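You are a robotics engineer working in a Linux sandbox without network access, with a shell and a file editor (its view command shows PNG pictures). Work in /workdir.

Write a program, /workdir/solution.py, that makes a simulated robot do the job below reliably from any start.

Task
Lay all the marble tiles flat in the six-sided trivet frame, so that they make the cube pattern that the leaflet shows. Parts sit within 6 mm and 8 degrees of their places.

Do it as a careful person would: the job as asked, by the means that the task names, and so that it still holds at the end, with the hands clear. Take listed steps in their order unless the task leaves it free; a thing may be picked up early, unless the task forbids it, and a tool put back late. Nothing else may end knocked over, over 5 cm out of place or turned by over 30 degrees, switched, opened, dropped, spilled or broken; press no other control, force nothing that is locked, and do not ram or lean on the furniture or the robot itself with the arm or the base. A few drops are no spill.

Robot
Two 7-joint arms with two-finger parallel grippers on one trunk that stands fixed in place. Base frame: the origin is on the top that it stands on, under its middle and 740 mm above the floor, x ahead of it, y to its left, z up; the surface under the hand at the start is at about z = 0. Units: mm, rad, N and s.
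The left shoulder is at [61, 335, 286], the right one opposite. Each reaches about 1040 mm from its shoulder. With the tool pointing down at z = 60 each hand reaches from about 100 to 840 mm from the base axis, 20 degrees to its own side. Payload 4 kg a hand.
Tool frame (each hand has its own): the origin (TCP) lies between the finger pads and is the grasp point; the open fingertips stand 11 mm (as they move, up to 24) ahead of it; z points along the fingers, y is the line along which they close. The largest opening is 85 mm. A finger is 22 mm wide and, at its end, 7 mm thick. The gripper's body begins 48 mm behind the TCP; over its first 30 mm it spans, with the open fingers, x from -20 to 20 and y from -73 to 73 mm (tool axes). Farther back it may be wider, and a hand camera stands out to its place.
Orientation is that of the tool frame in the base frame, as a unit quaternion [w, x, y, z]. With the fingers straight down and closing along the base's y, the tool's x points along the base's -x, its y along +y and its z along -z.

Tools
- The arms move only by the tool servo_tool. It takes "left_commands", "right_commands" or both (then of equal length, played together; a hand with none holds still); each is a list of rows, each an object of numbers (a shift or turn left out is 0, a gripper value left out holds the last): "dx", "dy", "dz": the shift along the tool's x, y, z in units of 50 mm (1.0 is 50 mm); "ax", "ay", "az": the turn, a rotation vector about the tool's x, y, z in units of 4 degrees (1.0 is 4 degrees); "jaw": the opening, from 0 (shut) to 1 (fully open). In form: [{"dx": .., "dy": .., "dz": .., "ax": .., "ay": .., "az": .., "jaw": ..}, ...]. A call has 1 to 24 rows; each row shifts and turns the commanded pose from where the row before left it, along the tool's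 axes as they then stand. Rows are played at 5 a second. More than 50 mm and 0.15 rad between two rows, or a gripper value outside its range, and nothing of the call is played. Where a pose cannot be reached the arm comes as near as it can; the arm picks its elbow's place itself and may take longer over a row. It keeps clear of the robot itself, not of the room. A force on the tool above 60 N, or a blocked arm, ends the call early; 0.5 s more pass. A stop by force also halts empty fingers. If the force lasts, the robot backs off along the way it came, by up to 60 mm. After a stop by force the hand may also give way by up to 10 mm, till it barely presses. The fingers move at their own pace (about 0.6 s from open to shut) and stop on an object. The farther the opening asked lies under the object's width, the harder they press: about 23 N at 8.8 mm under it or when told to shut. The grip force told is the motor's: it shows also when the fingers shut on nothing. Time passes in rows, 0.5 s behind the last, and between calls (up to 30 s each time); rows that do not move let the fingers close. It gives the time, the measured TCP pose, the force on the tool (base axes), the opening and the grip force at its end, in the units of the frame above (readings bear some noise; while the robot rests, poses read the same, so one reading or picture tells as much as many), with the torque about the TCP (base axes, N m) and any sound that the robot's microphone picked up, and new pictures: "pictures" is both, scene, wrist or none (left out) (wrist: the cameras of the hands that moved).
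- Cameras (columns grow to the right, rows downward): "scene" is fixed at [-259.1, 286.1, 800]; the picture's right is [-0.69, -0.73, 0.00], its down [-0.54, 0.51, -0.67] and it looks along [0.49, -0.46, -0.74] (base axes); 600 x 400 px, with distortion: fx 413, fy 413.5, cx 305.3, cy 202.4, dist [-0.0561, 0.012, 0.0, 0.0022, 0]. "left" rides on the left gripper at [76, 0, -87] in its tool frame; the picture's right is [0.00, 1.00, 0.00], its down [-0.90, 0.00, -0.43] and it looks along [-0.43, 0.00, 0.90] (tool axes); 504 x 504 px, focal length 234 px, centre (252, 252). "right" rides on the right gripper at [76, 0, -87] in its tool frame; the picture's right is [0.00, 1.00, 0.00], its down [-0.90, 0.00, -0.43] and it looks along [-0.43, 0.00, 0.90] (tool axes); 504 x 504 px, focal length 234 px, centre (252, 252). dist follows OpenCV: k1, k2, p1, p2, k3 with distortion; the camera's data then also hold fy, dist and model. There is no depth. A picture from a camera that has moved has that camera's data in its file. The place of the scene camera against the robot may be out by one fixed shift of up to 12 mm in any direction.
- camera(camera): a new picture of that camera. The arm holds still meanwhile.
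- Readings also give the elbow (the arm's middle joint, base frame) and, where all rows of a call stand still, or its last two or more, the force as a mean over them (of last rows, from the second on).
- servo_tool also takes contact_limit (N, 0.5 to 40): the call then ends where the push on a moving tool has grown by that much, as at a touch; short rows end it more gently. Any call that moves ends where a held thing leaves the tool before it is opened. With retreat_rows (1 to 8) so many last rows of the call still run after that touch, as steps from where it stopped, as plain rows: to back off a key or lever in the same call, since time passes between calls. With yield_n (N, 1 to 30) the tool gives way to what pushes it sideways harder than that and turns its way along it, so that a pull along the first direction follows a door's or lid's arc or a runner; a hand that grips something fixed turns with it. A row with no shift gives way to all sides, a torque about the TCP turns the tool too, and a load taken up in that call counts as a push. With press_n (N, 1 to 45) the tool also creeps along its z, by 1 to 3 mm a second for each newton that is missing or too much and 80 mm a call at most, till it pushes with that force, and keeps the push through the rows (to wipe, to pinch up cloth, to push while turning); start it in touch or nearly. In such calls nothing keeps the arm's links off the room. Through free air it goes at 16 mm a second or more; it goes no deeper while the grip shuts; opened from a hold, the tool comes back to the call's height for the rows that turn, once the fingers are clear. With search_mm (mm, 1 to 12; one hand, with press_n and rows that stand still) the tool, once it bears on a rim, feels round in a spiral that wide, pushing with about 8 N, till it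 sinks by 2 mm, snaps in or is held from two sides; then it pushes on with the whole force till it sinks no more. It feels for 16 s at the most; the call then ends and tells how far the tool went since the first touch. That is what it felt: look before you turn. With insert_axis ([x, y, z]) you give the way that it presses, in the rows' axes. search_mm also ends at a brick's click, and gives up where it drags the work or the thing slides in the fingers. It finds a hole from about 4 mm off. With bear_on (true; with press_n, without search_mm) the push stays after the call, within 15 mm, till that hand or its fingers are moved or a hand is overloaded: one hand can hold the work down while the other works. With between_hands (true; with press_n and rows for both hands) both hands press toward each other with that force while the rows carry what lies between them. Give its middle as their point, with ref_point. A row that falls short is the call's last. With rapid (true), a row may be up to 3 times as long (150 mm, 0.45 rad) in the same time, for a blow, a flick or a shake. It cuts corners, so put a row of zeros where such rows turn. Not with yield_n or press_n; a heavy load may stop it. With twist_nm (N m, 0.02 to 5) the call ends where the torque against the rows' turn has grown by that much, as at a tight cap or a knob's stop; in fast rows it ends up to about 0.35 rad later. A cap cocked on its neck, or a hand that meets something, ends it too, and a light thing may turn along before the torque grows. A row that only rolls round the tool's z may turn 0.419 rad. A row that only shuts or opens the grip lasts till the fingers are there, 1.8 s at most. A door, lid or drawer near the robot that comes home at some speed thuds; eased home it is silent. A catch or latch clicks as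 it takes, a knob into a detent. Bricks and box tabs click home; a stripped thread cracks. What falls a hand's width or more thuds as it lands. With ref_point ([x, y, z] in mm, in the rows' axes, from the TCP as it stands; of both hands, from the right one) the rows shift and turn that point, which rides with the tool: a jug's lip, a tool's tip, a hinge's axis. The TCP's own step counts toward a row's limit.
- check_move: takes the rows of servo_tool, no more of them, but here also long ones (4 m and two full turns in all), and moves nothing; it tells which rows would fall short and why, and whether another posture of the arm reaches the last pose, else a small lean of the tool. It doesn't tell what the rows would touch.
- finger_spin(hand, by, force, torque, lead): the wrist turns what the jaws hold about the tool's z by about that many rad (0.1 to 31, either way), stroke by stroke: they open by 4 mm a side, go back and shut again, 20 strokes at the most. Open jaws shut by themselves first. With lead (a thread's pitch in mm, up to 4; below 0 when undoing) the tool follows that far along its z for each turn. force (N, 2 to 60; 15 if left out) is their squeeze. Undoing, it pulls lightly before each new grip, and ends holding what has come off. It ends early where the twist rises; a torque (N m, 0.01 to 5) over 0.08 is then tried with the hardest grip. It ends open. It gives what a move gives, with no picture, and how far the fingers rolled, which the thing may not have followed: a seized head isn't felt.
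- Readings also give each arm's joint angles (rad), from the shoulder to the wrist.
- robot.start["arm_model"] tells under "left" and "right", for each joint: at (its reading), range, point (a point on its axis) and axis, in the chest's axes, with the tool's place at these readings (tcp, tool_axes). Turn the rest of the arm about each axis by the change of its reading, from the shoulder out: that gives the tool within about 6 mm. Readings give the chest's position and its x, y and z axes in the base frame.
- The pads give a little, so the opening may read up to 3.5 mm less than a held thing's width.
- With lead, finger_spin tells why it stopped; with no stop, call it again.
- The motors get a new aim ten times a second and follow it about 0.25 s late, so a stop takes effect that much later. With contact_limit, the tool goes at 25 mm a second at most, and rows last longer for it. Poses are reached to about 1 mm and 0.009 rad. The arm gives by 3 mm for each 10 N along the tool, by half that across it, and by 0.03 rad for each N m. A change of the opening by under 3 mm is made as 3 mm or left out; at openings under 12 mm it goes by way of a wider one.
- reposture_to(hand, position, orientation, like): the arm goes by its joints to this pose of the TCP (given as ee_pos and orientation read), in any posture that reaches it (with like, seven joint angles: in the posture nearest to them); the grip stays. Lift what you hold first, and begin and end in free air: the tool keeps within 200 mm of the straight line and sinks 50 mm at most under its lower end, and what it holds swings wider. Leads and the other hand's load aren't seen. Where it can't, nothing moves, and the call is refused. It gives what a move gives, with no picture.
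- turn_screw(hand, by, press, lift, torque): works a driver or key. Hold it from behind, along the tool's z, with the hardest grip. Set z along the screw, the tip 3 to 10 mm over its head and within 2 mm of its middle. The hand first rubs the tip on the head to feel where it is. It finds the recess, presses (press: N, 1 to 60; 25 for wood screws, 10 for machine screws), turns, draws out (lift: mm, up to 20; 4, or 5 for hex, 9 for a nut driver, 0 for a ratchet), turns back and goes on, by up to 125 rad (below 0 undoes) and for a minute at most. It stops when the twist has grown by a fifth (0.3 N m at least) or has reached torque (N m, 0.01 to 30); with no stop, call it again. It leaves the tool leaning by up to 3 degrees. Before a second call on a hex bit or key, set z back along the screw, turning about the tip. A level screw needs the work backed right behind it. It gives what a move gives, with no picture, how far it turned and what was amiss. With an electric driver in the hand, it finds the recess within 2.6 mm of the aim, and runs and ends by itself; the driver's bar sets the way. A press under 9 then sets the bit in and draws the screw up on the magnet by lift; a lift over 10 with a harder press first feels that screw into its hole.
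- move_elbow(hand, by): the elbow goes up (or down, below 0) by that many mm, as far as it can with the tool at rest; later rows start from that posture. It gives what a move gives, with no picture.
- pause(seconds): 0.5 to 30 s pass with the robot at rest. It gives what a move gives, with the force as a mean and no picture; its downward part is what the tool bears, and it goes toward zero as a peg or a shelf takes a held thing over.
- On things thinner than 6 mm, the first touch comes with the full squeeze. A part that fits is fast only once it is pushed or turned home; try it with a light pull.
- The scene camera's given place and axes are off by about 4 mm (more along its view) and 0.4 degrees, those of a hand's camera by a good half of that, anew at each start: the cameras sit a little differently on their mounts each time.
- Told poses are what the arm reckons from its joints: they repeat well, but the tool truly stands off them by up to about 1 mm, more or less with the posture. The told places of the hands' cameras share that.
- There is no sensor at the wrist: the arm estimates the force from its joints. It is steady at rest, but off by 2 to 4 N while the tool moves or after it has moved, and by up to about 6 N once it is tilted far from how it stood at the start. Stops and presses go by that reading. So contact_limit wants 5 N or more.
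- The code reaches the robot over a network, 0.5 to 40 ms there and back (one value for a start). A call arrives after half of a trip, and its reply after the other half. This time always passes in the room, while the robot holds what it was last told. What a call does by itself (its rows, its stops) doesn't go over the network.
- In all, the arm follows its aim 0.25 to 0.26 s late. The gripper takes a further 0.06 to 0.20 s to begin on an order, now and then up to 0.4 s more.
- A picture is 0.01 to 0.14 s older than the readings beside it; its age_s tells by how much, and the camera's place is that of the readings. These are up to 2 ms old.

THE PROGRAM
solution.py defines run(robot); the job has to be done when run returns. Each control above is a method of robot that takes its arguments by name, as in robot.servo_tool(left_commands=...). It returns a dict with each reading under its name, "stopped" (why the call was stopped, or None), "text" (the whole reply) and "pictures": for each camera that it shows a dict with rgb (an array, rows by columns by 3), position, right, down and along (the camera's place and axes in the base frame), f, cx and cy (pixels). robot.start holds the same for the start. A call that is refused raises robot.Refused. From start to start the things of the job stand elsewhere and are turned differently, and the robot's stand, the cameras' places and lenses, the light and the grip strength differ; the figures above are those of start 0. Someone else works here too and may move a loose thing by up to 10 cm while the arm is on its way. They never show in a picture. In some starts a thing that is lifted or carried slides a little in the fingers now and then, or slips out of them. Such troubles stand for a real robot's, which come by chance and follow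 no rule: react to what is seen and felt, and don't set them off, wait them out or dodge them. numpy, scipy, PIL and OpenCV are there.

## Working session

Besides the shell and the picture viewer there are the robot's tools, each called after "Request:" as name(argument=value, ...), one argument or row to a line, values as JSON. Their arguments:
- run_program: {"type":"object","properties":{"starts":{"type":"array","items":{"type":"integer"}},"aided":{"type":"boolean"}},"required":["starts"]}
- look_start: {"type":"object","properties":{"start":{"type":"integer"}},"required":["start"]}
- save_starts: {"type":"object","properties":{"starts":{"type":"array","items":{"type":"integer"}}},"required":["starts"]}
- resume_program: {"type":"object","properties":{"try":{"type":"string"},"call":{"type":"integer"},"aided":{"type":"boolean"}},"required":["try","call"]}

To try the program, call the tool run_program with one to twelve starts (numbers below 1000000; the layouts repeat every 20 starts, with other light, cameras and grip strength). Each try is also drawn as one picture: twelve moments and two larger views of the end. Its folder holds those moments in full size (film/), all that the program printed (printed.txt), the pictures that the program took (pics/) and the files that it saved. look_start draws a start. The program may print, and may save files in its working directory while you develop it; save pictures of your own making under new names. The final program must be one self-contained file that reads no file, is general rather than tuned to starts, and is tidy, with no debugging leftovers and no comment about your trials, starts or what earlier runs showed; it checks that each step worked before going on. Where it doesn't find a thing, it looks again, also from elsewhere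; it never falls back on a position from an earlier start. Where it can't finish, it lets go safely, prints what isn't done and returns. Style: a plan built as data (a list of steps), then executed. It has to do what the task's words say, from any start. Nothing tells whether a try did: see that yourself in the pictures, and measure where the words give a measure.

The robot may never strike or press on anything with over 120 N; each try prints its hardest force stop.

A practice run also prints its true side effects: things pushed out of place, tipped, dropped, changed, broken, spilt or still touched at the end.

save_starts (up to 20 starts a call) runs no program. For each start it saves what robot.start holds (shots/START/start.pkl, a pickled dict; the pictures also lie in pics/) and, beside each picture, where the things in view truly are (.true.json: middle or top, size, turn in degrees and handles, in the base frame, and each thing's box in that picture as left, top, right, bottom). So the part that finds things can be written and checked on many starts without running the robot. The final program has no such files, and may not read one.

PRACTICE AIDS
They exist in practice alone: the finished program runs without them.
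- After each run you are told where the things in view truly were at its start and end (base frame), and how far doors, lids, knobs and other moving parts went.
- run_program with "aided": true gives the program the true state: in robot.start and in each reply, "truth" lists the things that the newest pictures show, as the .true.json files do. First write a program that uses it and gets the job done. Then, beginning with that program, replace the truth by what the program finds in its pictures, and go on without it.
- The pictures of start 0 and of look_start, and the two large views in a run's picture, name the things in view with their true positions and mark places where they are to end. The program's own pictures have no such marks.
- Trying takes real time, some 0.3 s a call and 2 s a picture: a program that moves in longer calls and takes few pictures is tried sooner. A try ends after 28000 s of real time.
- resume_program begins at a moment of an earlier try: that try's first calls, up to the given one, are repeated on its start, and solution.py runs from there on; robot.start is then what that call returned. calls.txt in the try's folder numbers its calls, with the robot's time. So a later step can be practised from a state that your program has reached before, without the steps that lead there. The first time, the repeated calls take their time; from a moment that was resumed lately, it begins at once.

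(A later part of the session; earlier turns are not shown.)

View /workdir/runs/003_start0/film.png

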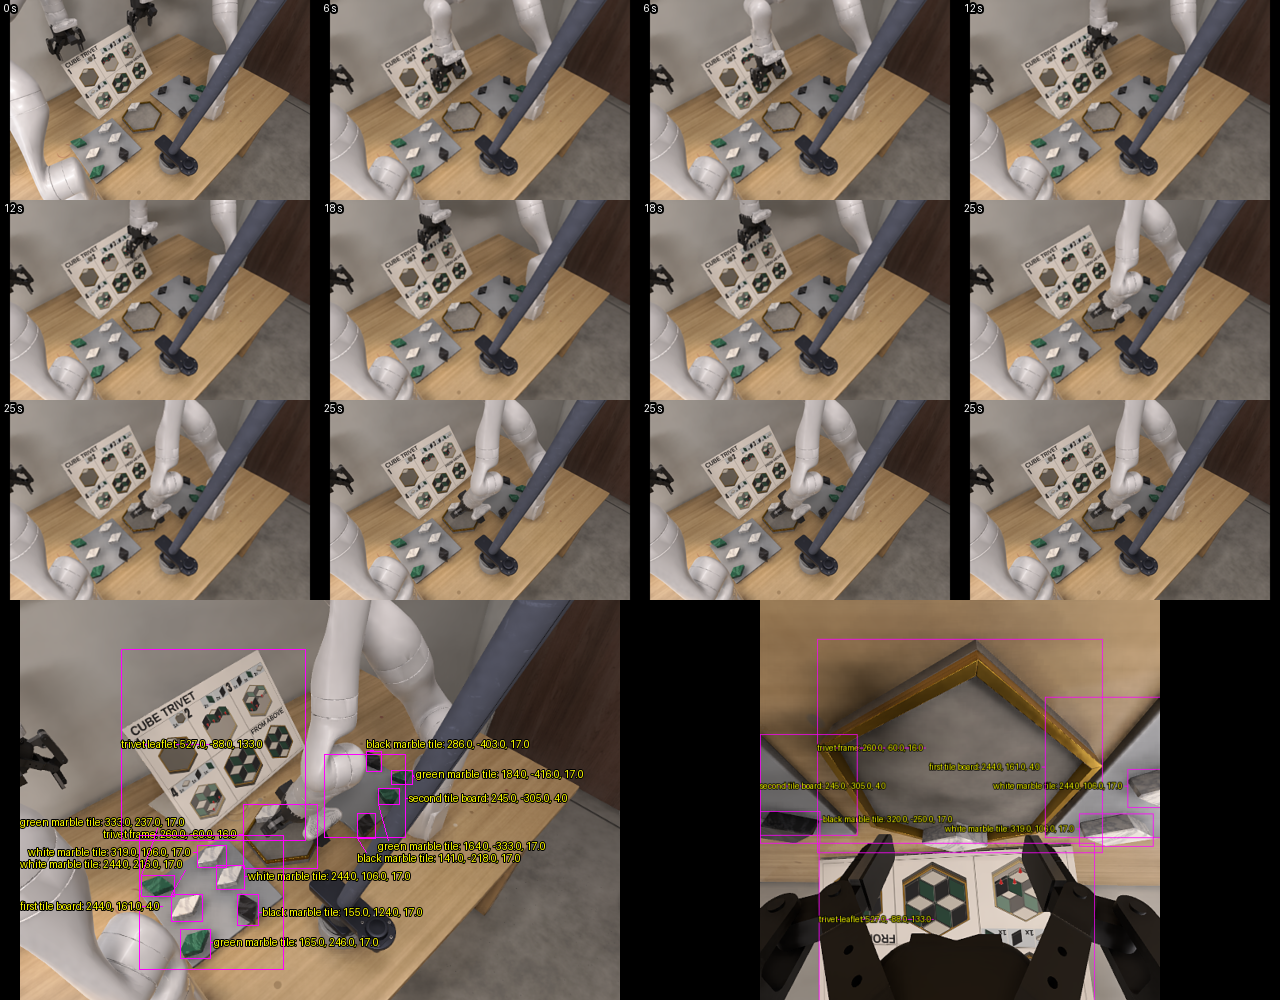

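```bash
cd /workdir; cat > mont.py <<'E'
import sys, pickle, numpy as np
from PIL import Image
def load(f):
    if f.endswith('.pkl'):
        return Image.fromarray(list(pickle.load(open(f,'rb'))['pictures'].values())[0]['rgb'])
    return Image.open(f).convert('RGB')
out, cols, scale, rot = sys.argv[1], int(sys.argv[2]), float(sys.argv[3]), int(sys.argv[4])
ims=[load(f).rotate(rot) for f in sys.argv[5:]]
ims=[i.resize((int(i.width*scale),int(i.height*scale)),Image.BICUBIC) for i in ims]
w=max(i.width for i in ims);h=max(i.height for i in ims)
M=Image.new('RGB',(w*cols,h*((len(ims)+cols-1)//cols)))
for k,i in enumerate(ims): M.paste(i,((k%cols)*w,(k//cols)*h))
M.save(out)
E
R=runs/003_start0; python3 mont.py pics/m1.png 2 1.6 180 $R/{a,b,c,k}.pkl;  python3 mont.py pics/m2.png 2 1.6 180 $R/{d,e,f,h}.pkl
```

```text
(no output)
```

View /workdir/pics/m1.png

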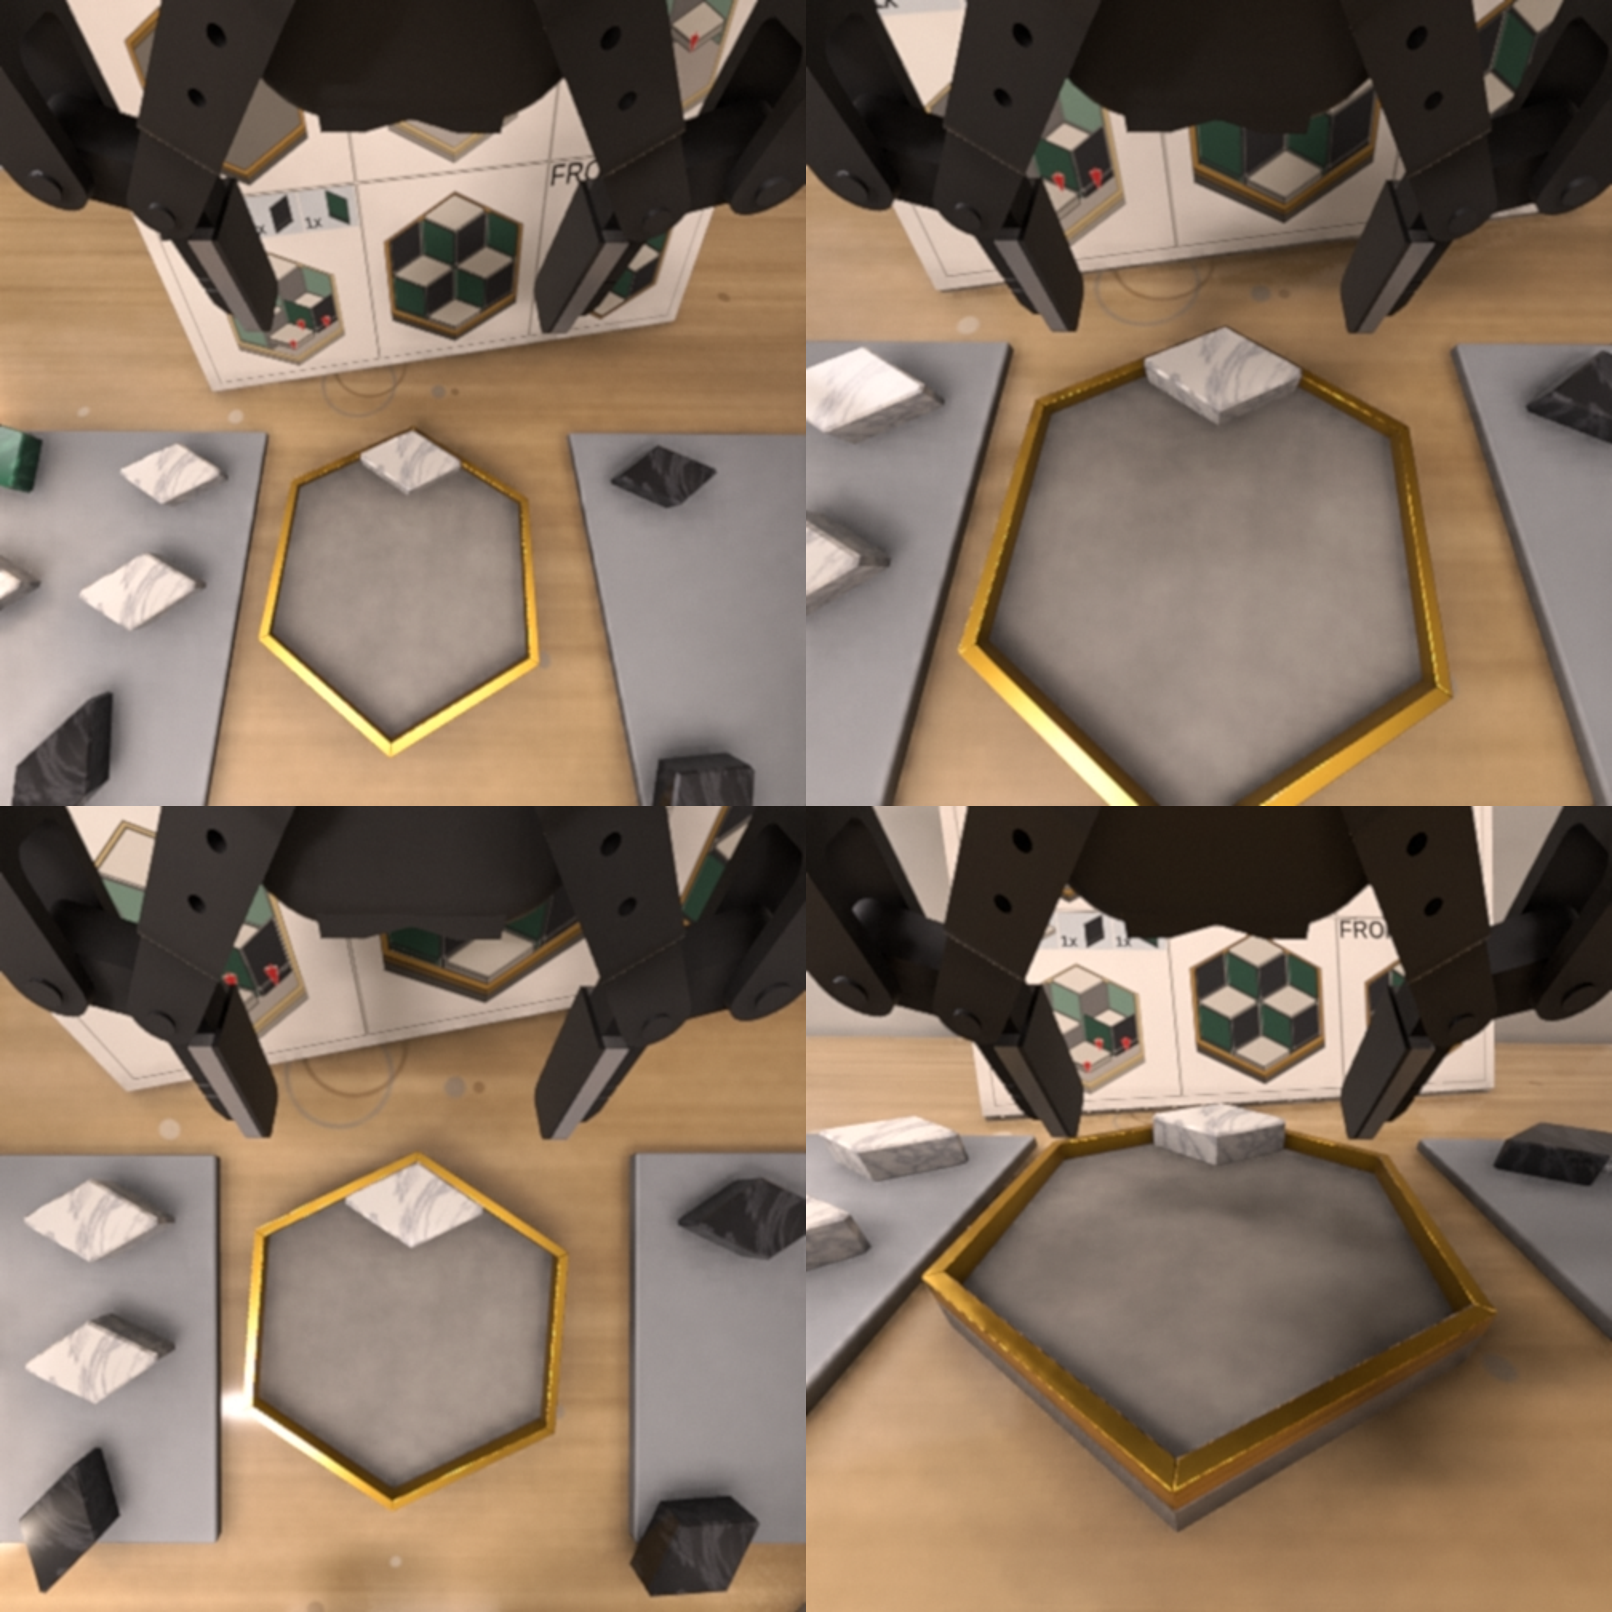

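View /workdir/pics/m2.png

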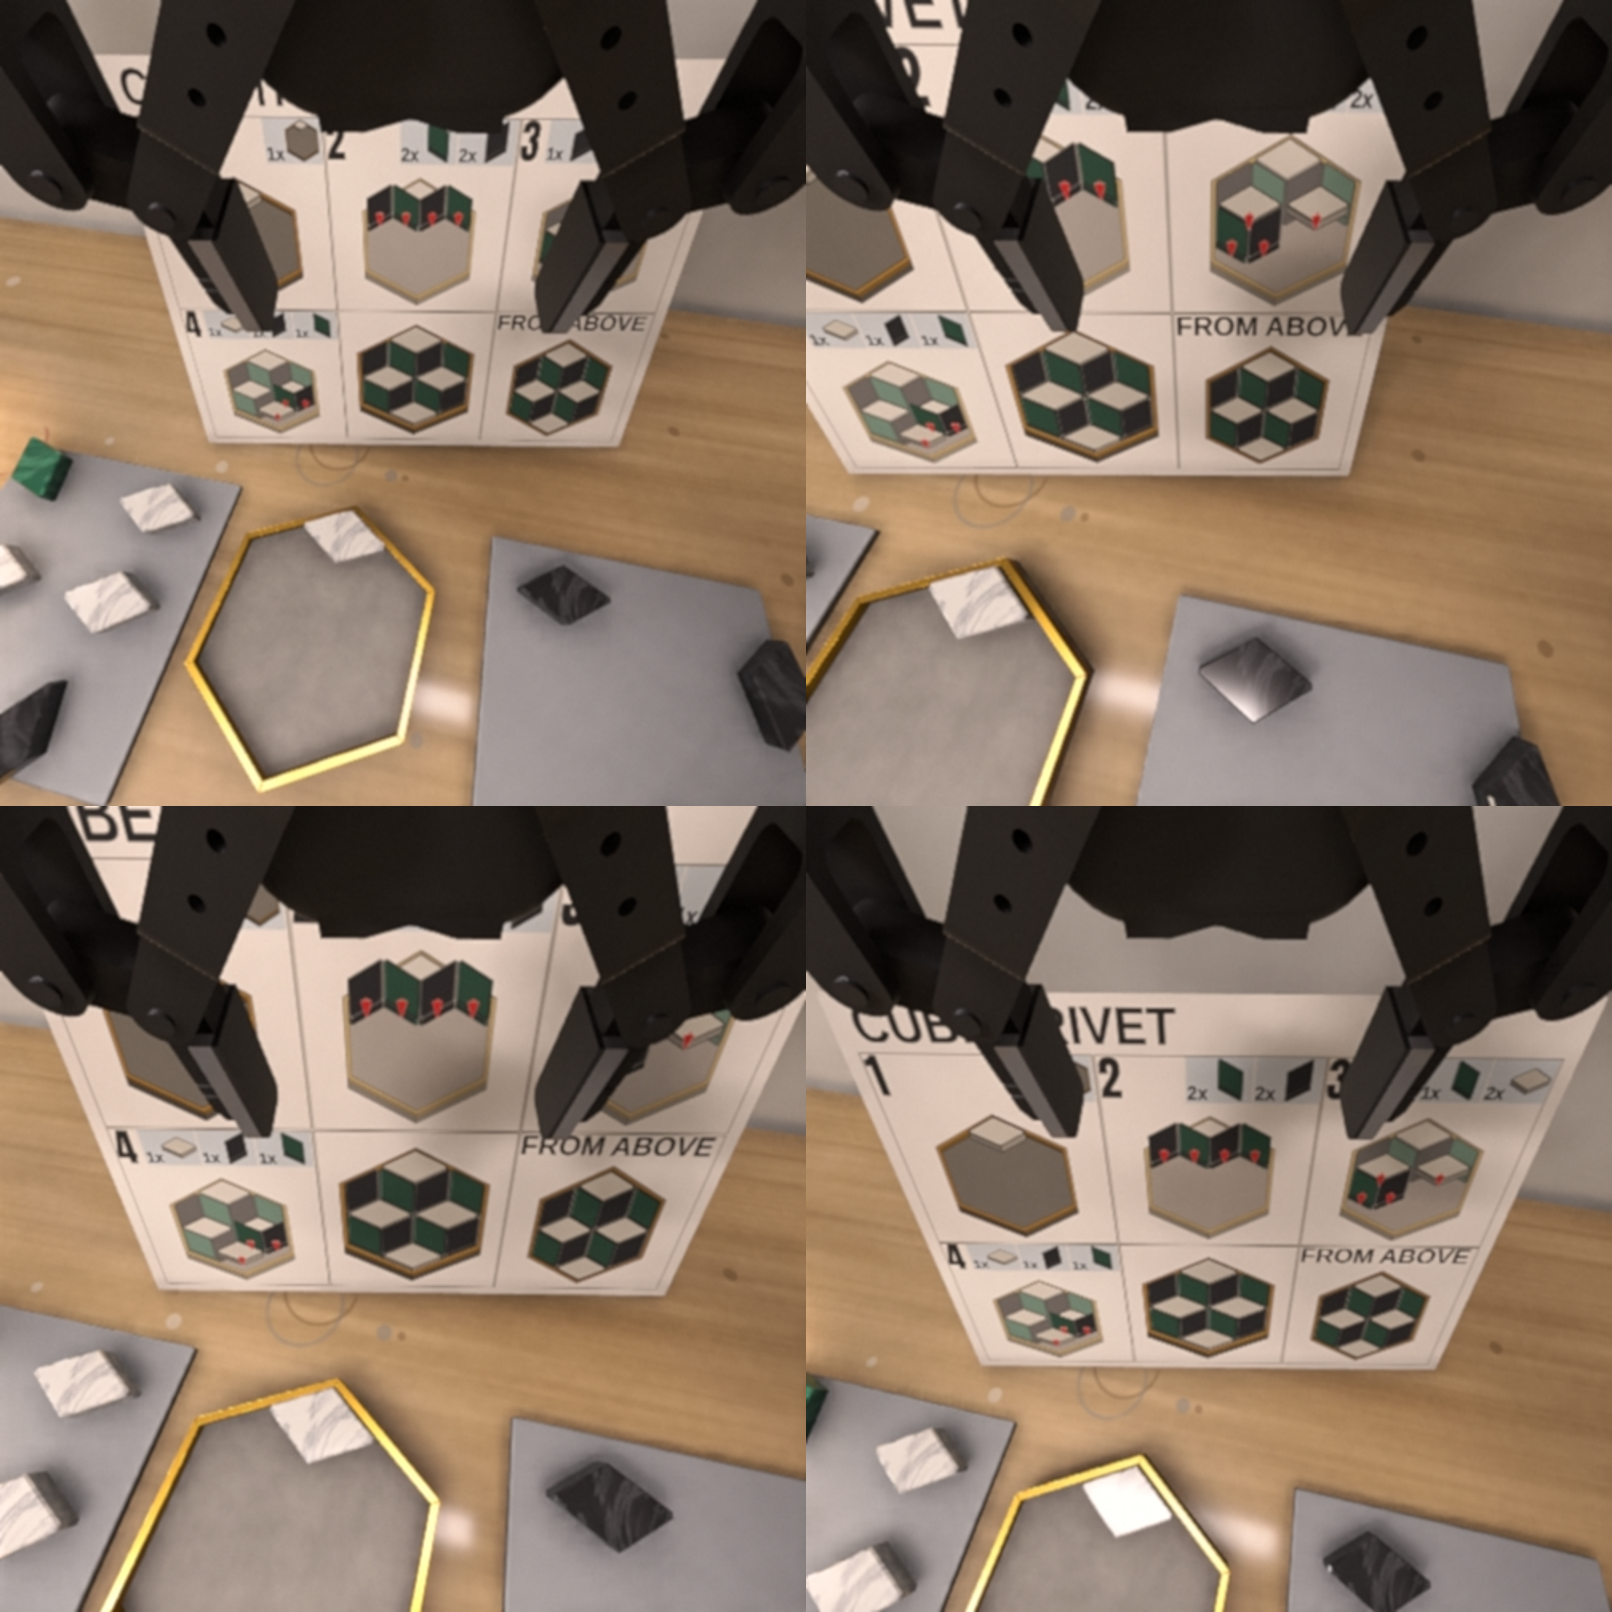

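```bash
cd /workdir; cat > lib0.py <<'E'
import numpy as np, cv2, pickle, time
from scipy.spatial.transform import Rotation as Rot
SIDE = {'left': 1, 'right': -1}
def down(h=0.0, lean=0.0):
    return Rot.from_euler('ZY', [h, -lean], degrees=True).as_matrix() @ np.diag([1.0, -1.0, -1.0])

class Arms:
    def __init__(s, robot):
        s.robot = robot; s.last = robot.start; s.n = 0
    def pose(s, h):
        q = s.last[h + '_orientation']
        return np.array(s.last[h + '_ee_pos'], float), Rot.from_quat([q[1], q[2], q[3], q[0]]).as_matrix()
    def heading(s, h, R):
        c = -45 * SIDE[h]
        return (np.degrees(np.arctan2(R[1, 0], R[0, 0])) - c + 180) % 360 - 180 + c
    def rows(s, h, p0, R0, p1, R1, step=40, turn=0.14):
        h0, h1 = s.heading(h, R0), s.heading(h, R1)
        l0 = Rot.from_matrix(down(h0).T @ R0).as_rotvec(); l1 = Rot.from_matrix(down(h1).T @ R1).as_rotvec()
        n = max(1, int(np.ceil(max(np.linalg.norm(p1 - p0) / step, np.hypot(np.radians(h1 - h0), np.linalg.norm(l1 - l0)) / turn))))
        out = []; R = R0
        for i in range(1, n + 1):
            Q = down(h0 + (h1 - h0) * i / n) @ Rot.from_rotvec(l0 + (l1 - l0) * i / n).as_matrix()
            d = R.T @ (p1 - p0) / n / 50; a = np.degrees(Rot.from_matrix(R.T @ Q).as_rotvec()) / 4
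            out.append(dict(dx=d[0], dy=d[1], dz=d[2], ax=a[0], ay=a[1], az=a[2]))
            R = Q
        return [{k: float(v) for k, v in r.items()} for r in out]
    def show(s, h, p, R):
        q, Q = s.pose(h)
        print(h[0], s.last['time_s'], p.round(1), 'err', (q - p).round(2), np.degrees(Rot.from_matrix(Q @ R.T).as_rotvec()).round(2), 'F', s.last[h + '_wrist_force'], 'w', s.last[h + '_gripper_width'], s.last[h + '_grip_force'], 'J', np.round(s.last[h + '_joint angles'], 1))
    def go(s, h, p, R, jaw=None, step=40, **kw):
        p = np.array(p, float)
        rows = s.rows(h, *s.pose(h), p, R, step)
        if jaw is not None: rows[0]['jaw'] = jaw
        for i in range(0, len(rows), 24):
            s.last = s.robot.servo_tool(**{h + '_commands': rows[i:i + 24]}, **kw)
            if s.last['stopped']: print('STOP', s.last['stopped']); break
        s.show(h, p, R)
        return s.last
    def raw(s, h, rows, **kw):
        p, R = s.pose(h)
        s.last = s.robot.servo_tool(**{h + '_commands': rows}, **kw)
        print('raw', rows[0], len(rows), s.last['stopped'], end=' '); s.show(h, p, R)
    def snap(s, c, name):
        r = s.robot.camera(camera=c)
        r['reading'] = {k: v for k, v in s.last.items() if k not in ('pictures', 'truth')}
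        pickle.dump(r, open(name + '.pkl', 'wb'))
        return r
E
cat lib0.py > solution.py; cat >> solution.py <<'E'
def run(robot):
    A = Arms(robot)
    A.go('left', [400, 330, 320], down(180))
    A.go('right', [330, -200, 320], down(180))
    C = np.array([260, -60, 0.0])
    for i, (h, z, lean, back) in enumerate([(180, 100, 10, 60), (120, 70, 0, 40), (60, 110, 20, 80), (0, 70, 0, 40), (-60, 100, 10, 60), (0, 160, 0, 20)]):
        R = down(h, lean)
        A.go('right', C + [0, 0, z] - back * down(h)[:, 0], R); A.snap('right', f'f{i}')
    print('precision')
    for k in range(4): A.go('right', [250, -60, 70], down(30))
    for k in range(2): A.raw('right', [{}])
    A.raw('right', [{}] * 5)
    for k in range(3): A.raw('right', [{'dx': 0.3 / 50}])
    for k in range(3): A.raw('right', [{'dz': 2 / 50}] * 3)
    print('tip')
    A.go('right', [250, -60, 45], down(30), jaw=38 / 85)
    A.go('right', [250, -60, 28], down(30), step=1, contact_limit=6)
    print(A.last['text'])
    A.raw('right', [{}] * 2)
    for k in range(4): A.raw('right', [{'dz': -0.5 / 50}, {}, {}])
    A.go('right', [250, -60, 80], down(30))
    A.snap('right', 'e38')
    A.go('right', [240, -290, 80], down(30))
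    A.go('right', [240, -290, 38], down(30))
    A.go('right', [240, -290, 22], down(30), step=1, contact_limit=6)
    for k in range(4): A.raw('right', [{'dz': -0.5 / 50}, {}, {}])
    A.go('right', [240, -290, 80], down(30), jaw=56 / 85)
    print('pick')
    R = down(-86 + 180 - 30)
    A.go('right', [320, -250, 80], R); A.snap('right', 'p0')
    A.go('right', [320, -250, 42], R, step=10); A.go('right', [320, -250, 42], R); A.snap('right', 'p1')
    A.raw('right', [{'jaw': 0}]); A.snap('right', 'p2')
    A.go('right', [320, -250, 90], R, step=10); A.snap('right', 'p3')
    A.go('right', [250, -60, 90], R, step=20); A.snap('right', 'p4')
    A.go('right', [250, -60, 55], R, step=10); A.snap('right', 'p5')
    A.raw('right', [{'jaw': 46 / 85}]); print(A.last['text']); A.snap('right', 'p6')
    A.go('right', [250, -60, 90], R, step=10); A.snap('right', 'p7')
E
```

```text
(no output)
```

Request:
run_program(
  starts=[0],
  aided=true,
)

```text
start 0: the program ran to its end; ended at 75 s after 64 calls; force stops 0; side effects: none; picture: runs/004_start0/film.png
truly, at the start (base frame, mm): trivet frame middle [260.0, -60.0, 16.0], turned -94.0 degrees; white marble tile middle [244.0, 216.0, 17.0], turned -85.0 degrees; white marble tile middle [244.0, 106.0, 17.0], turned -86.0 degrees; white marble tile middle [319.0, 106.0, 17.0], turned -90.0 degrees; green marble tile middle [165.0, 246.0, 17.0], turned -84.0 degrees; green marble tile middle [184.0, -416.0, 17.0], turned -131.0 degrees; green marble tile middle [164.0, -333.0, 17.0], turned 10.0 degrees; green marble tile middle [333.0, 237.0, 17.0], turned 43.0 degrees; black marble tile middle [286.0, -403.0, 17.0], turned -16.0 degrees; black marble tile middle [155.0, 124.0, 17.0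], turned -14.0 degrees; black marble tile middle [141.0, -218.0, 17.0], turned -56.0 degrees; black marble tile middle [320.0, -250.0, 17.0], turned -86.0 degrees; trivet leaflet middle [527.0, -88.0, 133.0], turned -79.0 degrees; second tile board middle [245.0, -305.0, 4.0], turned -90.0 degrees; first tile board middle [244.0, 161.0, 4.0], turned -90.0 degrees
truly, at the end (base frame, mm): trivet frame middle [313.0, -84.0, 16.0], turned -95.0 degrees; white marble tile middle [244.0, 216.0, 17.0], turned -85.0 degrees; white marble tile middle [244.0, 106.0, 17.0], turned -86.0 degrees; white marble tile middle [319.0, 106.0, 17.0], turned -90.0 degrees; green marble tile middle [165.0, 246.0, 17.0], turned -84.0 degrees; green marble tile middle [184.0, -416.0, 17.0], turned -131.0 degrees; green marble tile middle [164.0, -333.0, 17.0], turned 10.0 degrees; green marble tile middle [333.0, 237.0, 17.0], turned 43.0 degrees; black marble tile middle [286.0, -403.0, 17.0], turned -16.0 degrees; black marble tile middle [155.0, 124.0, 17.0], turned -14.0 degrees; black marble tile middle [141.0, -218.0, 17.0], turned -56.0 degrees; black marble tile middle [251.0, -61.0, 29.0], turned -89.0 degrees; first tile board middle [244.0, 161.0, 4.0], turned -90.0 degrees; second tile board middle [245.0, -305.0, 4.0], turned -90.0 degrees; trivet leaflet middle [527.0, -88.0, 133.0], turned -79.0 degrees
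0.1 J [-0.5  1.  -1.5  2.5  1.3  1.1 -1.4]
raw {'dz': -0.01} 3 None r 58.8 [ 253.2 -256.5   59.2] err [0. 0. 0.] [0. 0. 0.] F [0.5, -0.9, -0.5] w 38.3 0.0 J [-0.5  1.  -1.5  2.5  1.3  1.1 -1.4]
r 60.1 [ 240. -290.   80.] err [ 12.6  29.9 -17.1] [-1.35  2.37  0.16] F [0.0, -0.6, -0.6] w 56.4 0.0 J [-0.5  1.  -1.5  2.5  1.2  1.1 -1.4]
pick
r 61.6 [ 320. -250.   80.] err [-0.3  0.1  0.3] [ 0.06 -0.1   0.17] F [-0.2, -0.6, 0.3] w 56.4 0.0 J [-0.6  1.1 -1.6  2.4  1.2  1.3 -0.6]
r 63.0 [ 320. -250.   42.] err [ 0.2  0.3 -0.6] [ 0.16 -0.04 -0.15] F [-0.2, 0.0, 0.5] w 56.4 0.0 J [-0.6  1.2 -1.5  2.4  1.4  1.2 -0.7]
r 63.7 [ 320. -250.   42.] err [ 0.8 -0.5  0.8] [ 0.12 -0.19 -0.15] F [-0.5, -0.2, -0.1] w 56.4 0.1 J [-0.6  1.2 -1.5  2.4  1.4  1.2 -0.7]
raw {'jaw': 0} 1 None r 65.4 [ 320.8 -250.5   42.8] err [-0.4  0.7 -0.5] [0.04 0.16 0.  ] F [-0.7, -0.3, -0.2] w 38.1 22.7 J [-0.6  1.2 -1.5  2.4  1.4  1.2 -0.7]
r 67.0 [ 320. -250.   90.] err [-0.6 -0.4 -0.3] [ 0.16 -0.04 -0.15] F [0.4, -1.2, -1.8] w 38.1 22.8 J [-0.6  1.1 -1.6  2.3  1.2  1.3 -0.6]
r 69.8 [250. -60.  90.] err [-0.6  0.4  0. ] [ 0.06 -0.1   0.42] F [0.2, -1.6, -0.3] w 38.1 23.2 J [ 0.1  1.  -1.5  2.2  1.2  1.2 -1. ]
r 71.2 [250. -60.  55.] err [-0.5 -0.4  2.7] [ 0.13  0.22 -0.09] F [-0.6, -2.7, 9.2] w 38.1 23.3 J [ 0.1  1.1 -1.4  2.2  1.3  1.2 -1.1]
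raw {'jaw': 0.5411764705882353} 1 None r 73.1 [249.5 -60.4  57.7] err [-0.3  0.   0.1] [ 0.  -0.   0.1] F [0.4, -1.0, -0.3] w 45.9 0.1 J [ 0.1  1.1 -1.4  2.2  1.3  1.2 -1.1]
time_s: 73.1
left_ee_pos: [400.2, 330.1, 320.3]
left_orientation: [0.0, -0.002, 1.0, 0.001]
left_wrist_force: [-0.7, 0.7, -1.3]
left_mean force: [-0.69, 0.67, -1.35]
left_moment: [-0.15, -0.11, -0.07]
left_gripper_width: 85.3
left_grip_force: 0.0
left_joint angles: [-0.574, 0.122, -0.644, 1.714, 0.077, 1.332, 3.054]
left_elbow: [96.1, 360.9, 704.0]
right_ee_pos: [249.2, -60.4, 57.8]
right_orientation: [-0.002, 0.848, 0.53, -0.001]
right_wrist_force: [0.4, -1.0, -0.3]
right_mean force: [0.26, -1.1, -0.18]
right_moment: [0.03, -0.01, 0.18]
right_gripper_width: 45.9
right_grip_force: 0.1
right_joint angles: [0.133, 1.089, -1.396, 2.197, 1.253, 1.159, -1.103]
right_elbow: [428.2, -292.2, 487.0]
right joints allow a turn about the tool's z of: [4.363, -4.363]
chest position: [0.0, -0.1, 285.8]
chest axes: [[1.0, 0.0, 0.0], [0.0, 1.0, 0.0], [0.0, 0.0, 1.0]]
r 74.5 [250. -60.  90.] err [ 0.7  0.2 -3. ] [-0.19 -0.12 -0.09] F [-0.3, -0.7, 0.8] w 45.9 0.0 J [ 0.1  1.  -1.5  2.2  1.2  1.2 -1. ]
```

```bash
cd /workdir; head -c 4500 runs/004_start0/printed.txt
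```

```text
l 2.6 [400. 330. 320.] err [-0.1  0.4  0.4] [ 0.11 -0.11  0.23] F [-0.4, 0.7, -1.2] w 85.3 0.0 J [-0.6  0.1 -0.6  1.7  0.1  1.3  3.1]
r 3.9 [ 330. -200.  320.] err [-0.3  0.2 -0.3] [-0.23 -0.34  0.11] F [0.7, -0.3, -0.1] w 85.3 0.1 J [-0.9  0.3 -1.7  1.8  0.3  1.4  2.3]
r 6.0 [320. -60. 100.] err [-0.7  0.5  0.3] [-0.03 -0.02 -0.34] F [-0.1, -0.5, 1.5] w 85.3 0.0 J [ 0.1  0.8 -1.   1.9  0.6  1.   1.8]
r 8.2 [280.  -94.6  70. ] err [ 0.3  -0.26  0.3 ] [0.33 0.34 0.16] F [-0.6, 0.4, -0.2] w 85.3 0.1 J [ 0.4  0.5 -0.6  2.2  0.6  0.5  0.7]
r 10.5 [ 220.  -129.3  110. ] err [ 17.1    9.88 -10.6 ] [-5.35  1.91 16.6 ] F [1.6, -1.0, -0.8] w 85.3 0.1 J [ 0.2  0.3 -0.7  2.5  0.4  0.2  0.1]
r 13.2 [220. -60.  70.] err [-0.1  0.7  0.1] [0.11 0.46 0.  ] F [0.5, -1.0, 0.4] w 85.3 0.0 J [ 1.   0.4 -0.   2.3 -0.   0.4 -1. ]
r 15.4 [230.  -8. 100.] err [-0.5   0.24  0.1 ] [-0.18 -0.25 -0.28] F [-0.5, -0.6, -1.1] w 85.3 0.0 J [ 1.5  0.5  0.4  2.  -0.1  0.8 -2.1]
r 17.5 [240. -60. 160.] err [ 0.6 -1.3  0.3] [ 0.11 -0.11  0.46] F [0.0, -1.2, -0.1] w 85.3 0.0 J [ 1.1  0.2  0.1  2.1 -0.   0.8 -0.9]
precision
r 19.1 [250. -60.  70.] err [-0.9  0.7 -0.7] [ 0.25 -0.05  0.02] F [0.4, 0.1, -0.1] w 85.3 0.0 J [ 0.9  0.5 -0.   2.2  0.   0.5 -0.4]
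r 19.8 [250. -60.  70.] err [0.5 0.  0.2] [-0.09  0.33 -0.09] F [0.2, 0.2, -0.3] w 85.3 0.0 J [ 0.9  0.5 -0.   2.2  0.   0.5 -0.4]
r 20.6 [250. -60.  70.] err [ 0.4 -0.6 -0.1] [-0.16 -0.28 -0.09] F [0.7, 0.2, -0.6] w 85.3 0.1 J [ 1.   0.5 -0.   2.2  0.   0.5 -0.5]
r 21.3 [250. -60.  70.] err [-0.6  0.2  0. ] [ 0.22  0.06 -0.09] F [1.0, -0.3, -0.5] w 85.3 0.0 J [ 0.9  0.5 -0.   2.2  0.   0.5 -0.4]
raw {} 1 None r 22.0 [249.4 -59.8  70. ] err [0.1 0.  0. ] [0. 0. 0.] F [0.8, -0.2, -0.7] w 85.3 0.1 J [ 0.9  0.5 -0.   2.2  0.   0.5 -0.4]
raw {} 1 None r 22.8 [249.5 -59.8  70. ] err [0. 0. 0.] [0. 0. 0.] F [1.0, -0.3, -0.4] w 85.3 0.0 J [ 0.9  0.5 -0.   2.2  0.   0.5 -0.4]
raw {} 5 None r 24.3 [249.5 -59.8  70. ] err [0. 0. 0.] [0. 0. 0.] F [0.8, -0.3, -0.5] w 85.3 0.0 J [ 0.9  0.5 -0.   2.2  0.   0.5 -0.4]
raw {'dx': 0.006} 1 None r 25.1 [249.5 -59.8  70. ] err [0. 0. 0.] [0. 0. 0.] F [0.9, -0.4, -0.5] w 85.3 0.0 J [ 0.9  0.5 -0.   2.2  0.   0.5 -0.4]
raw {'dx': 0.006} 1 None r 25.8 [249.5 -59.8  70. ] err [0.8 0.8 0.1] [0. 0. 0.] F [0.5, -0.2, -0.3] w 85.3 0.0 J [ 0.9  0.5 -0.   2.2  0.   0.5 -0.4]
raw {'dx': 0.006} 1 None r 26.5 [250.3 -59.   70.1] err [-0.1 -0.1 -0.1] [0. 0. 0.] F [0.4, -0.3, -0.3] w 85.3 0.0 J [ 0.9  0.5 -0.   2.2  0.   0.5 -0.4]
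raw {'dz': 0.04} 3 None r 27.7 [250.2 -59.1  70. ] err [ 0.1  0.5 -6. ] [0. 0. 0.] F [0.4, 0.0, 0.2] w 85.3 0.1 J [ 0.9  0.5 -0.   2.2  0.   0.4 -0.4]
raw {'dz': 0.04} 3 None r 28.8 [250.3 -58.6  64. ] err [ 0.  -0.7 -5.5] [0. 0. 0.] F [0.4, -0.3, 0.5] w 85.3 0.1 J [ 0.9  0.5 -0.   2.2  0.   0.4 -0.4]
raw {'dz': 0.04} 3 None r 29.9 [250.3 -59.3  58.5] err [ 0.4  0.5 -6.4] [0. 0. 0.] F [-0.5, -1.2, 0.5] w 85.3 0.1 J [ 0.9  0.5 -0.   2.2  0.   0.4 -0.4]
tip
r 31.2 [250. -60.  45.] err [-0.5  0.8  1.6] [0.33 0.09 0.13] F [-1.0, 0.2, 3.0] w 38.9 1.4 J [ 0.9  0.5 -0.   2.2  0.   0.4 -0.4]
STOP stopped in row 3 (right hand): the force on the tool changed by as much as was asked; the commanded pose now lies on the row's line, as far along as the tool got
r 32.3 [250. -60.  28.] err [-0.3  0.4 18.7] [0.33 0.09 0.13] F [-0.6, -0.7, 1.1] w 38.3 0.6 J [ 0.9  0.5 -0.   2.2  0.   0.4 -0.4]
time_s: 32.3
left_ee_pos: [400.2, 330.1, 320.3]
left_orientation: [0.0, -0.002, 1.0, 0.001]
left_wrist_force: [-0.4, 0.7, -1.3]
left_moment: [-0.15, -0.09, -0.06]
left_gripper_width: 85.3
left_grip_force: 0.1
left_joint angles: [-0.576, 0.122, -0.644, 1.714, 0.077, 1.332, 3.054]
left_elbow: [96.1, 360.9, 704.0]
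right_ee_pos: [249.7, -59.6, 46.7]
right_orientation: [-0.003, 0.966, 0.26, 0.0]
right_wrist_force: [-0.6, -0.7, 1.1]
right_moment: [0.04, -0.09, 0.08]
right_gripper_width: 38.3
right_grip_force: 0.6
right_joint angles: [0.941, 0.532, -0.014, 2.232, 0.01, 0.374, -0.436]
right_elbow: [190.2, -161.1, 647.9]
right joints allow a turn about the tool's z of: [3.84, -4.712]
chest position: [0.0, -0.1, 285.8]
chest axes: [[1.0, 0.0, 0.0], [0.0, 1.0, 0.0], [0.0, 0.0, 1.0]]
stopped in row 3 (right hand): the force on the tool changed by as much as was asked; the commanded pose now lies on the row's line, as far along as the tool got
raw {} 2 None r 33.2 [249.7 -59.6  46.7] err [-0.1  0.   0. ] [-0.11 -0.03  0.03] F [-0.6, -0.7, 0.8] w 38.3 0.0 J [ 0.9  0.5 -0.   2.2  0.   0.4 -0.4]
raw {'dz
```

```bash
cd /workdir; R=runs/004_start0; python3 - <<'E'
import pickle
for n in 'f0 f1 f2 f3 f4 f5 e38 p0 p1 p2 p3 p4 p5 p6 p7'.split():
    r=pickle.load(open(f'/workdir/runs/004_start0/{n}.pkl','rb'))
    print(n,[(t['centre'],t['yaw']) for t in r['truth'] if 'frame' in t['name']], r['pictures']['right']['age_s'])
E
tail -n 48 $R/printed.txt | head -n 16 | cut -c1-220; ls -l --time-style=full-iso $R | awk '{print $7,$9}' | head -8;  python3 mont.py pics/m1.png 3 1.1 180 $R/{f1,f3,f5,p0,p3,p5}.pkl
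```

```text
f0 [([260.0, -60.0, 16.0], -94.0)] 0.034
f1 [([313.0, -84.0, 16.0], -95.0)] 0.034
f2 [([313.0, -84.0, 16.0], -95.0)] 0.047
f3 [([313.0, -84.0, 16.0], -95.0)] 0.048
f4 [([313.0, -84.0, 16.0], -95.0)] 0.047
f5 [([313.0, -84.0, 16.0], -95.0)] 0.027
e38 [([313.0, -84.0, 16.0], -95.0)] 0.026
p0 [([313.0, -84.0, 16.0], -95.0)] 0.027
p1 [([313.0, -84.0, 16.0], -95.0)] 0.023
p2 [([313.0, -84.0, 16.0], -95.0)] 0.053
p3 [([313.0, -84.0, 16.0], -95.0)] 0.03
p4 [([313.0, -84.0, 16.0], -95.0)] 0.032
p5 [([313.0, -84.0, 16.0], -95.0)] 0.028
p6 [([313.0, -84.0, 16.0], -95.0)] 0.046
p7 [([313.0, -84.0, 16.0], -95.0)] 0.032
chest axes: [[1.0, 0.0, 0.0], [0.0, 1.0, 0.0], [0.0, 0.0, 1.0]]
stopped in row 3 (right hand): the force on the tool changed by as much as was asked; the commanded pose now lies on the row's line, as far along as the tool got
raw {} 2 None r 33.2 [249.7 -59.6  46.7] err [-0.1  0.   0. ] [-0.11 -0.03  0.03] F [-0.6, -0.7, 0.8] w 38.3 0.0 J [ 0.9  0.5 -0.   2.2  0.   0.4 -0.4]
raw {'dz': -0.01} 3 None r 34.4 [249.6 -59.6  46.7] err [0. 0. 0.] [0. 0. 0.] F [-0.5, -0.8, 1.0] w 38.3 0.0 J [ 0.9  0.5 -0.   2.2  0.   0.4 -0.4]
raw {'dz': -0.01} 3 None r 35.5 [249.6 -59.6  46.7] err [0.2 0.1 1.1] [0. 0. 0.] F [-0.1, -0.8, -0.1] w 38.3 0.1 J [ 0.9  0.5 -0.   2.2  0.   0.4 -0.4]
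raw {'dz': -0.01} 3 None r 36.7 [249.8 -59.5  47.8] err [ 0.  -0.1  0. ] [0. 0. 0.] F [-0.3, -0.7, -0.1] w 38.3 0.0 J [ 0.9  0.5 -0.   2.2  0.   0.4 -0.4]
raw {'dz': -0.01} 3 None r 37.8 [249.8 -59.6  47.8] err [-0.1  0.   0.9] [0. 0. 0.] F [0.0, -1.1, 0.0] w 38.3 0.1 J [ 0.9  0.5 -0.   2.2  0.   0.4 -0.4]
r 38.5 [250. -60.  80.] err [ 0.1 -0.6  0. ] [-0.47 -0.01 -0.45] F [-0.7, -0.2, -0.8] w 38.3 0.1 J [ 1.   0.4 -0.   2.2  0.   0.5 -0.5]
r 43.0 [ 240. -290.   80.] err [ 4.8 58.4  0. ] [-0.06  0.22  0.13] F [-0.2, -0.6, -0.6] w 38.3 0.1 J [-0.4  0.9 -1.5  2.5  1.2  1.  -1.4]
r 43.7 [ 240. -290.   38.] err [ 5.4 56.3 41. ] [-0.14  0.08  0.13] F [-0.3, -0.1, 0.2] w 38.3 0.0 J [-0.4  0.9 -1.5  2.5  1.2  1.  -1.4]
r 54.3 [ 240. -290.   22.] err [13.3 33.6 36.3] [-0.9   2.01  0.27] F [0.6, -0.7, 0.0] w 38.3 0.1 J [-0.5  1.  -1.5  2.5  1.3  1.1 -1.4]
raw {'dz': -0.01} 3 None r 55.4 [ 253.3 -256.4   58.3] err [-0.1  0.   0. ] [0. 0. 0.] F [0.5, -0.8, -0.1] w 38.3 0.2 J [-0.5  1.  -1.5  2.5  1.3  1.1 -1.4]
raw {'dz': -0.01} 3 None r 56.5 [ 253.2 -256.4   58.3] err [0. 0. 0.] [0. 0. 0.] F [0.6, -0.8, 0.1] w 38.3 0.1 J [-0.5  1.  -1.5  2.5  1.3  1.1 -1.4]
raw {'dz': -0.01} 3 None r 57.7 [ 253.2 -256.4   58.3] err [ 0.  -0.1  0.9] [0. 0. 0.] F [0.4, -0.9, -0.6] w 38.3 0.1 J [-0.5  1.  -1.5  2.5  1.3  1.1 -1.4]
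raw {'dz': -0.01} 3 None r 58.8 [ 253.2 -256.5   59.2] err [0. 0. 0.] [0. 0. 0.] F [0.5, -0.9, -0.5] w 38.3 0.0 J [-0.5  1.  -1.5  2.5  1.3  1.1 -1.4]
r 60.1 [ 240. -290.   80.] err [ 12.6  29.9 -17.1] [-1.35  2.37  0.16] F [0.0, -0.6, -0.6] w 56.4 0.0 J [-0.5  1.  -1.5  2.5  1.2  1.1 -1.4]
 
00:00:00.000000000 calls.txt
01:26:06.941037015 e38.pkl
01:25:13.119299110 f0.pkl
01:25:17.360390965 f1.pkl
01:25:21.410882549 f2.pkl
01:25:26.344831335 f3.pkl
01:25:30.301652163 f4.pkl
```

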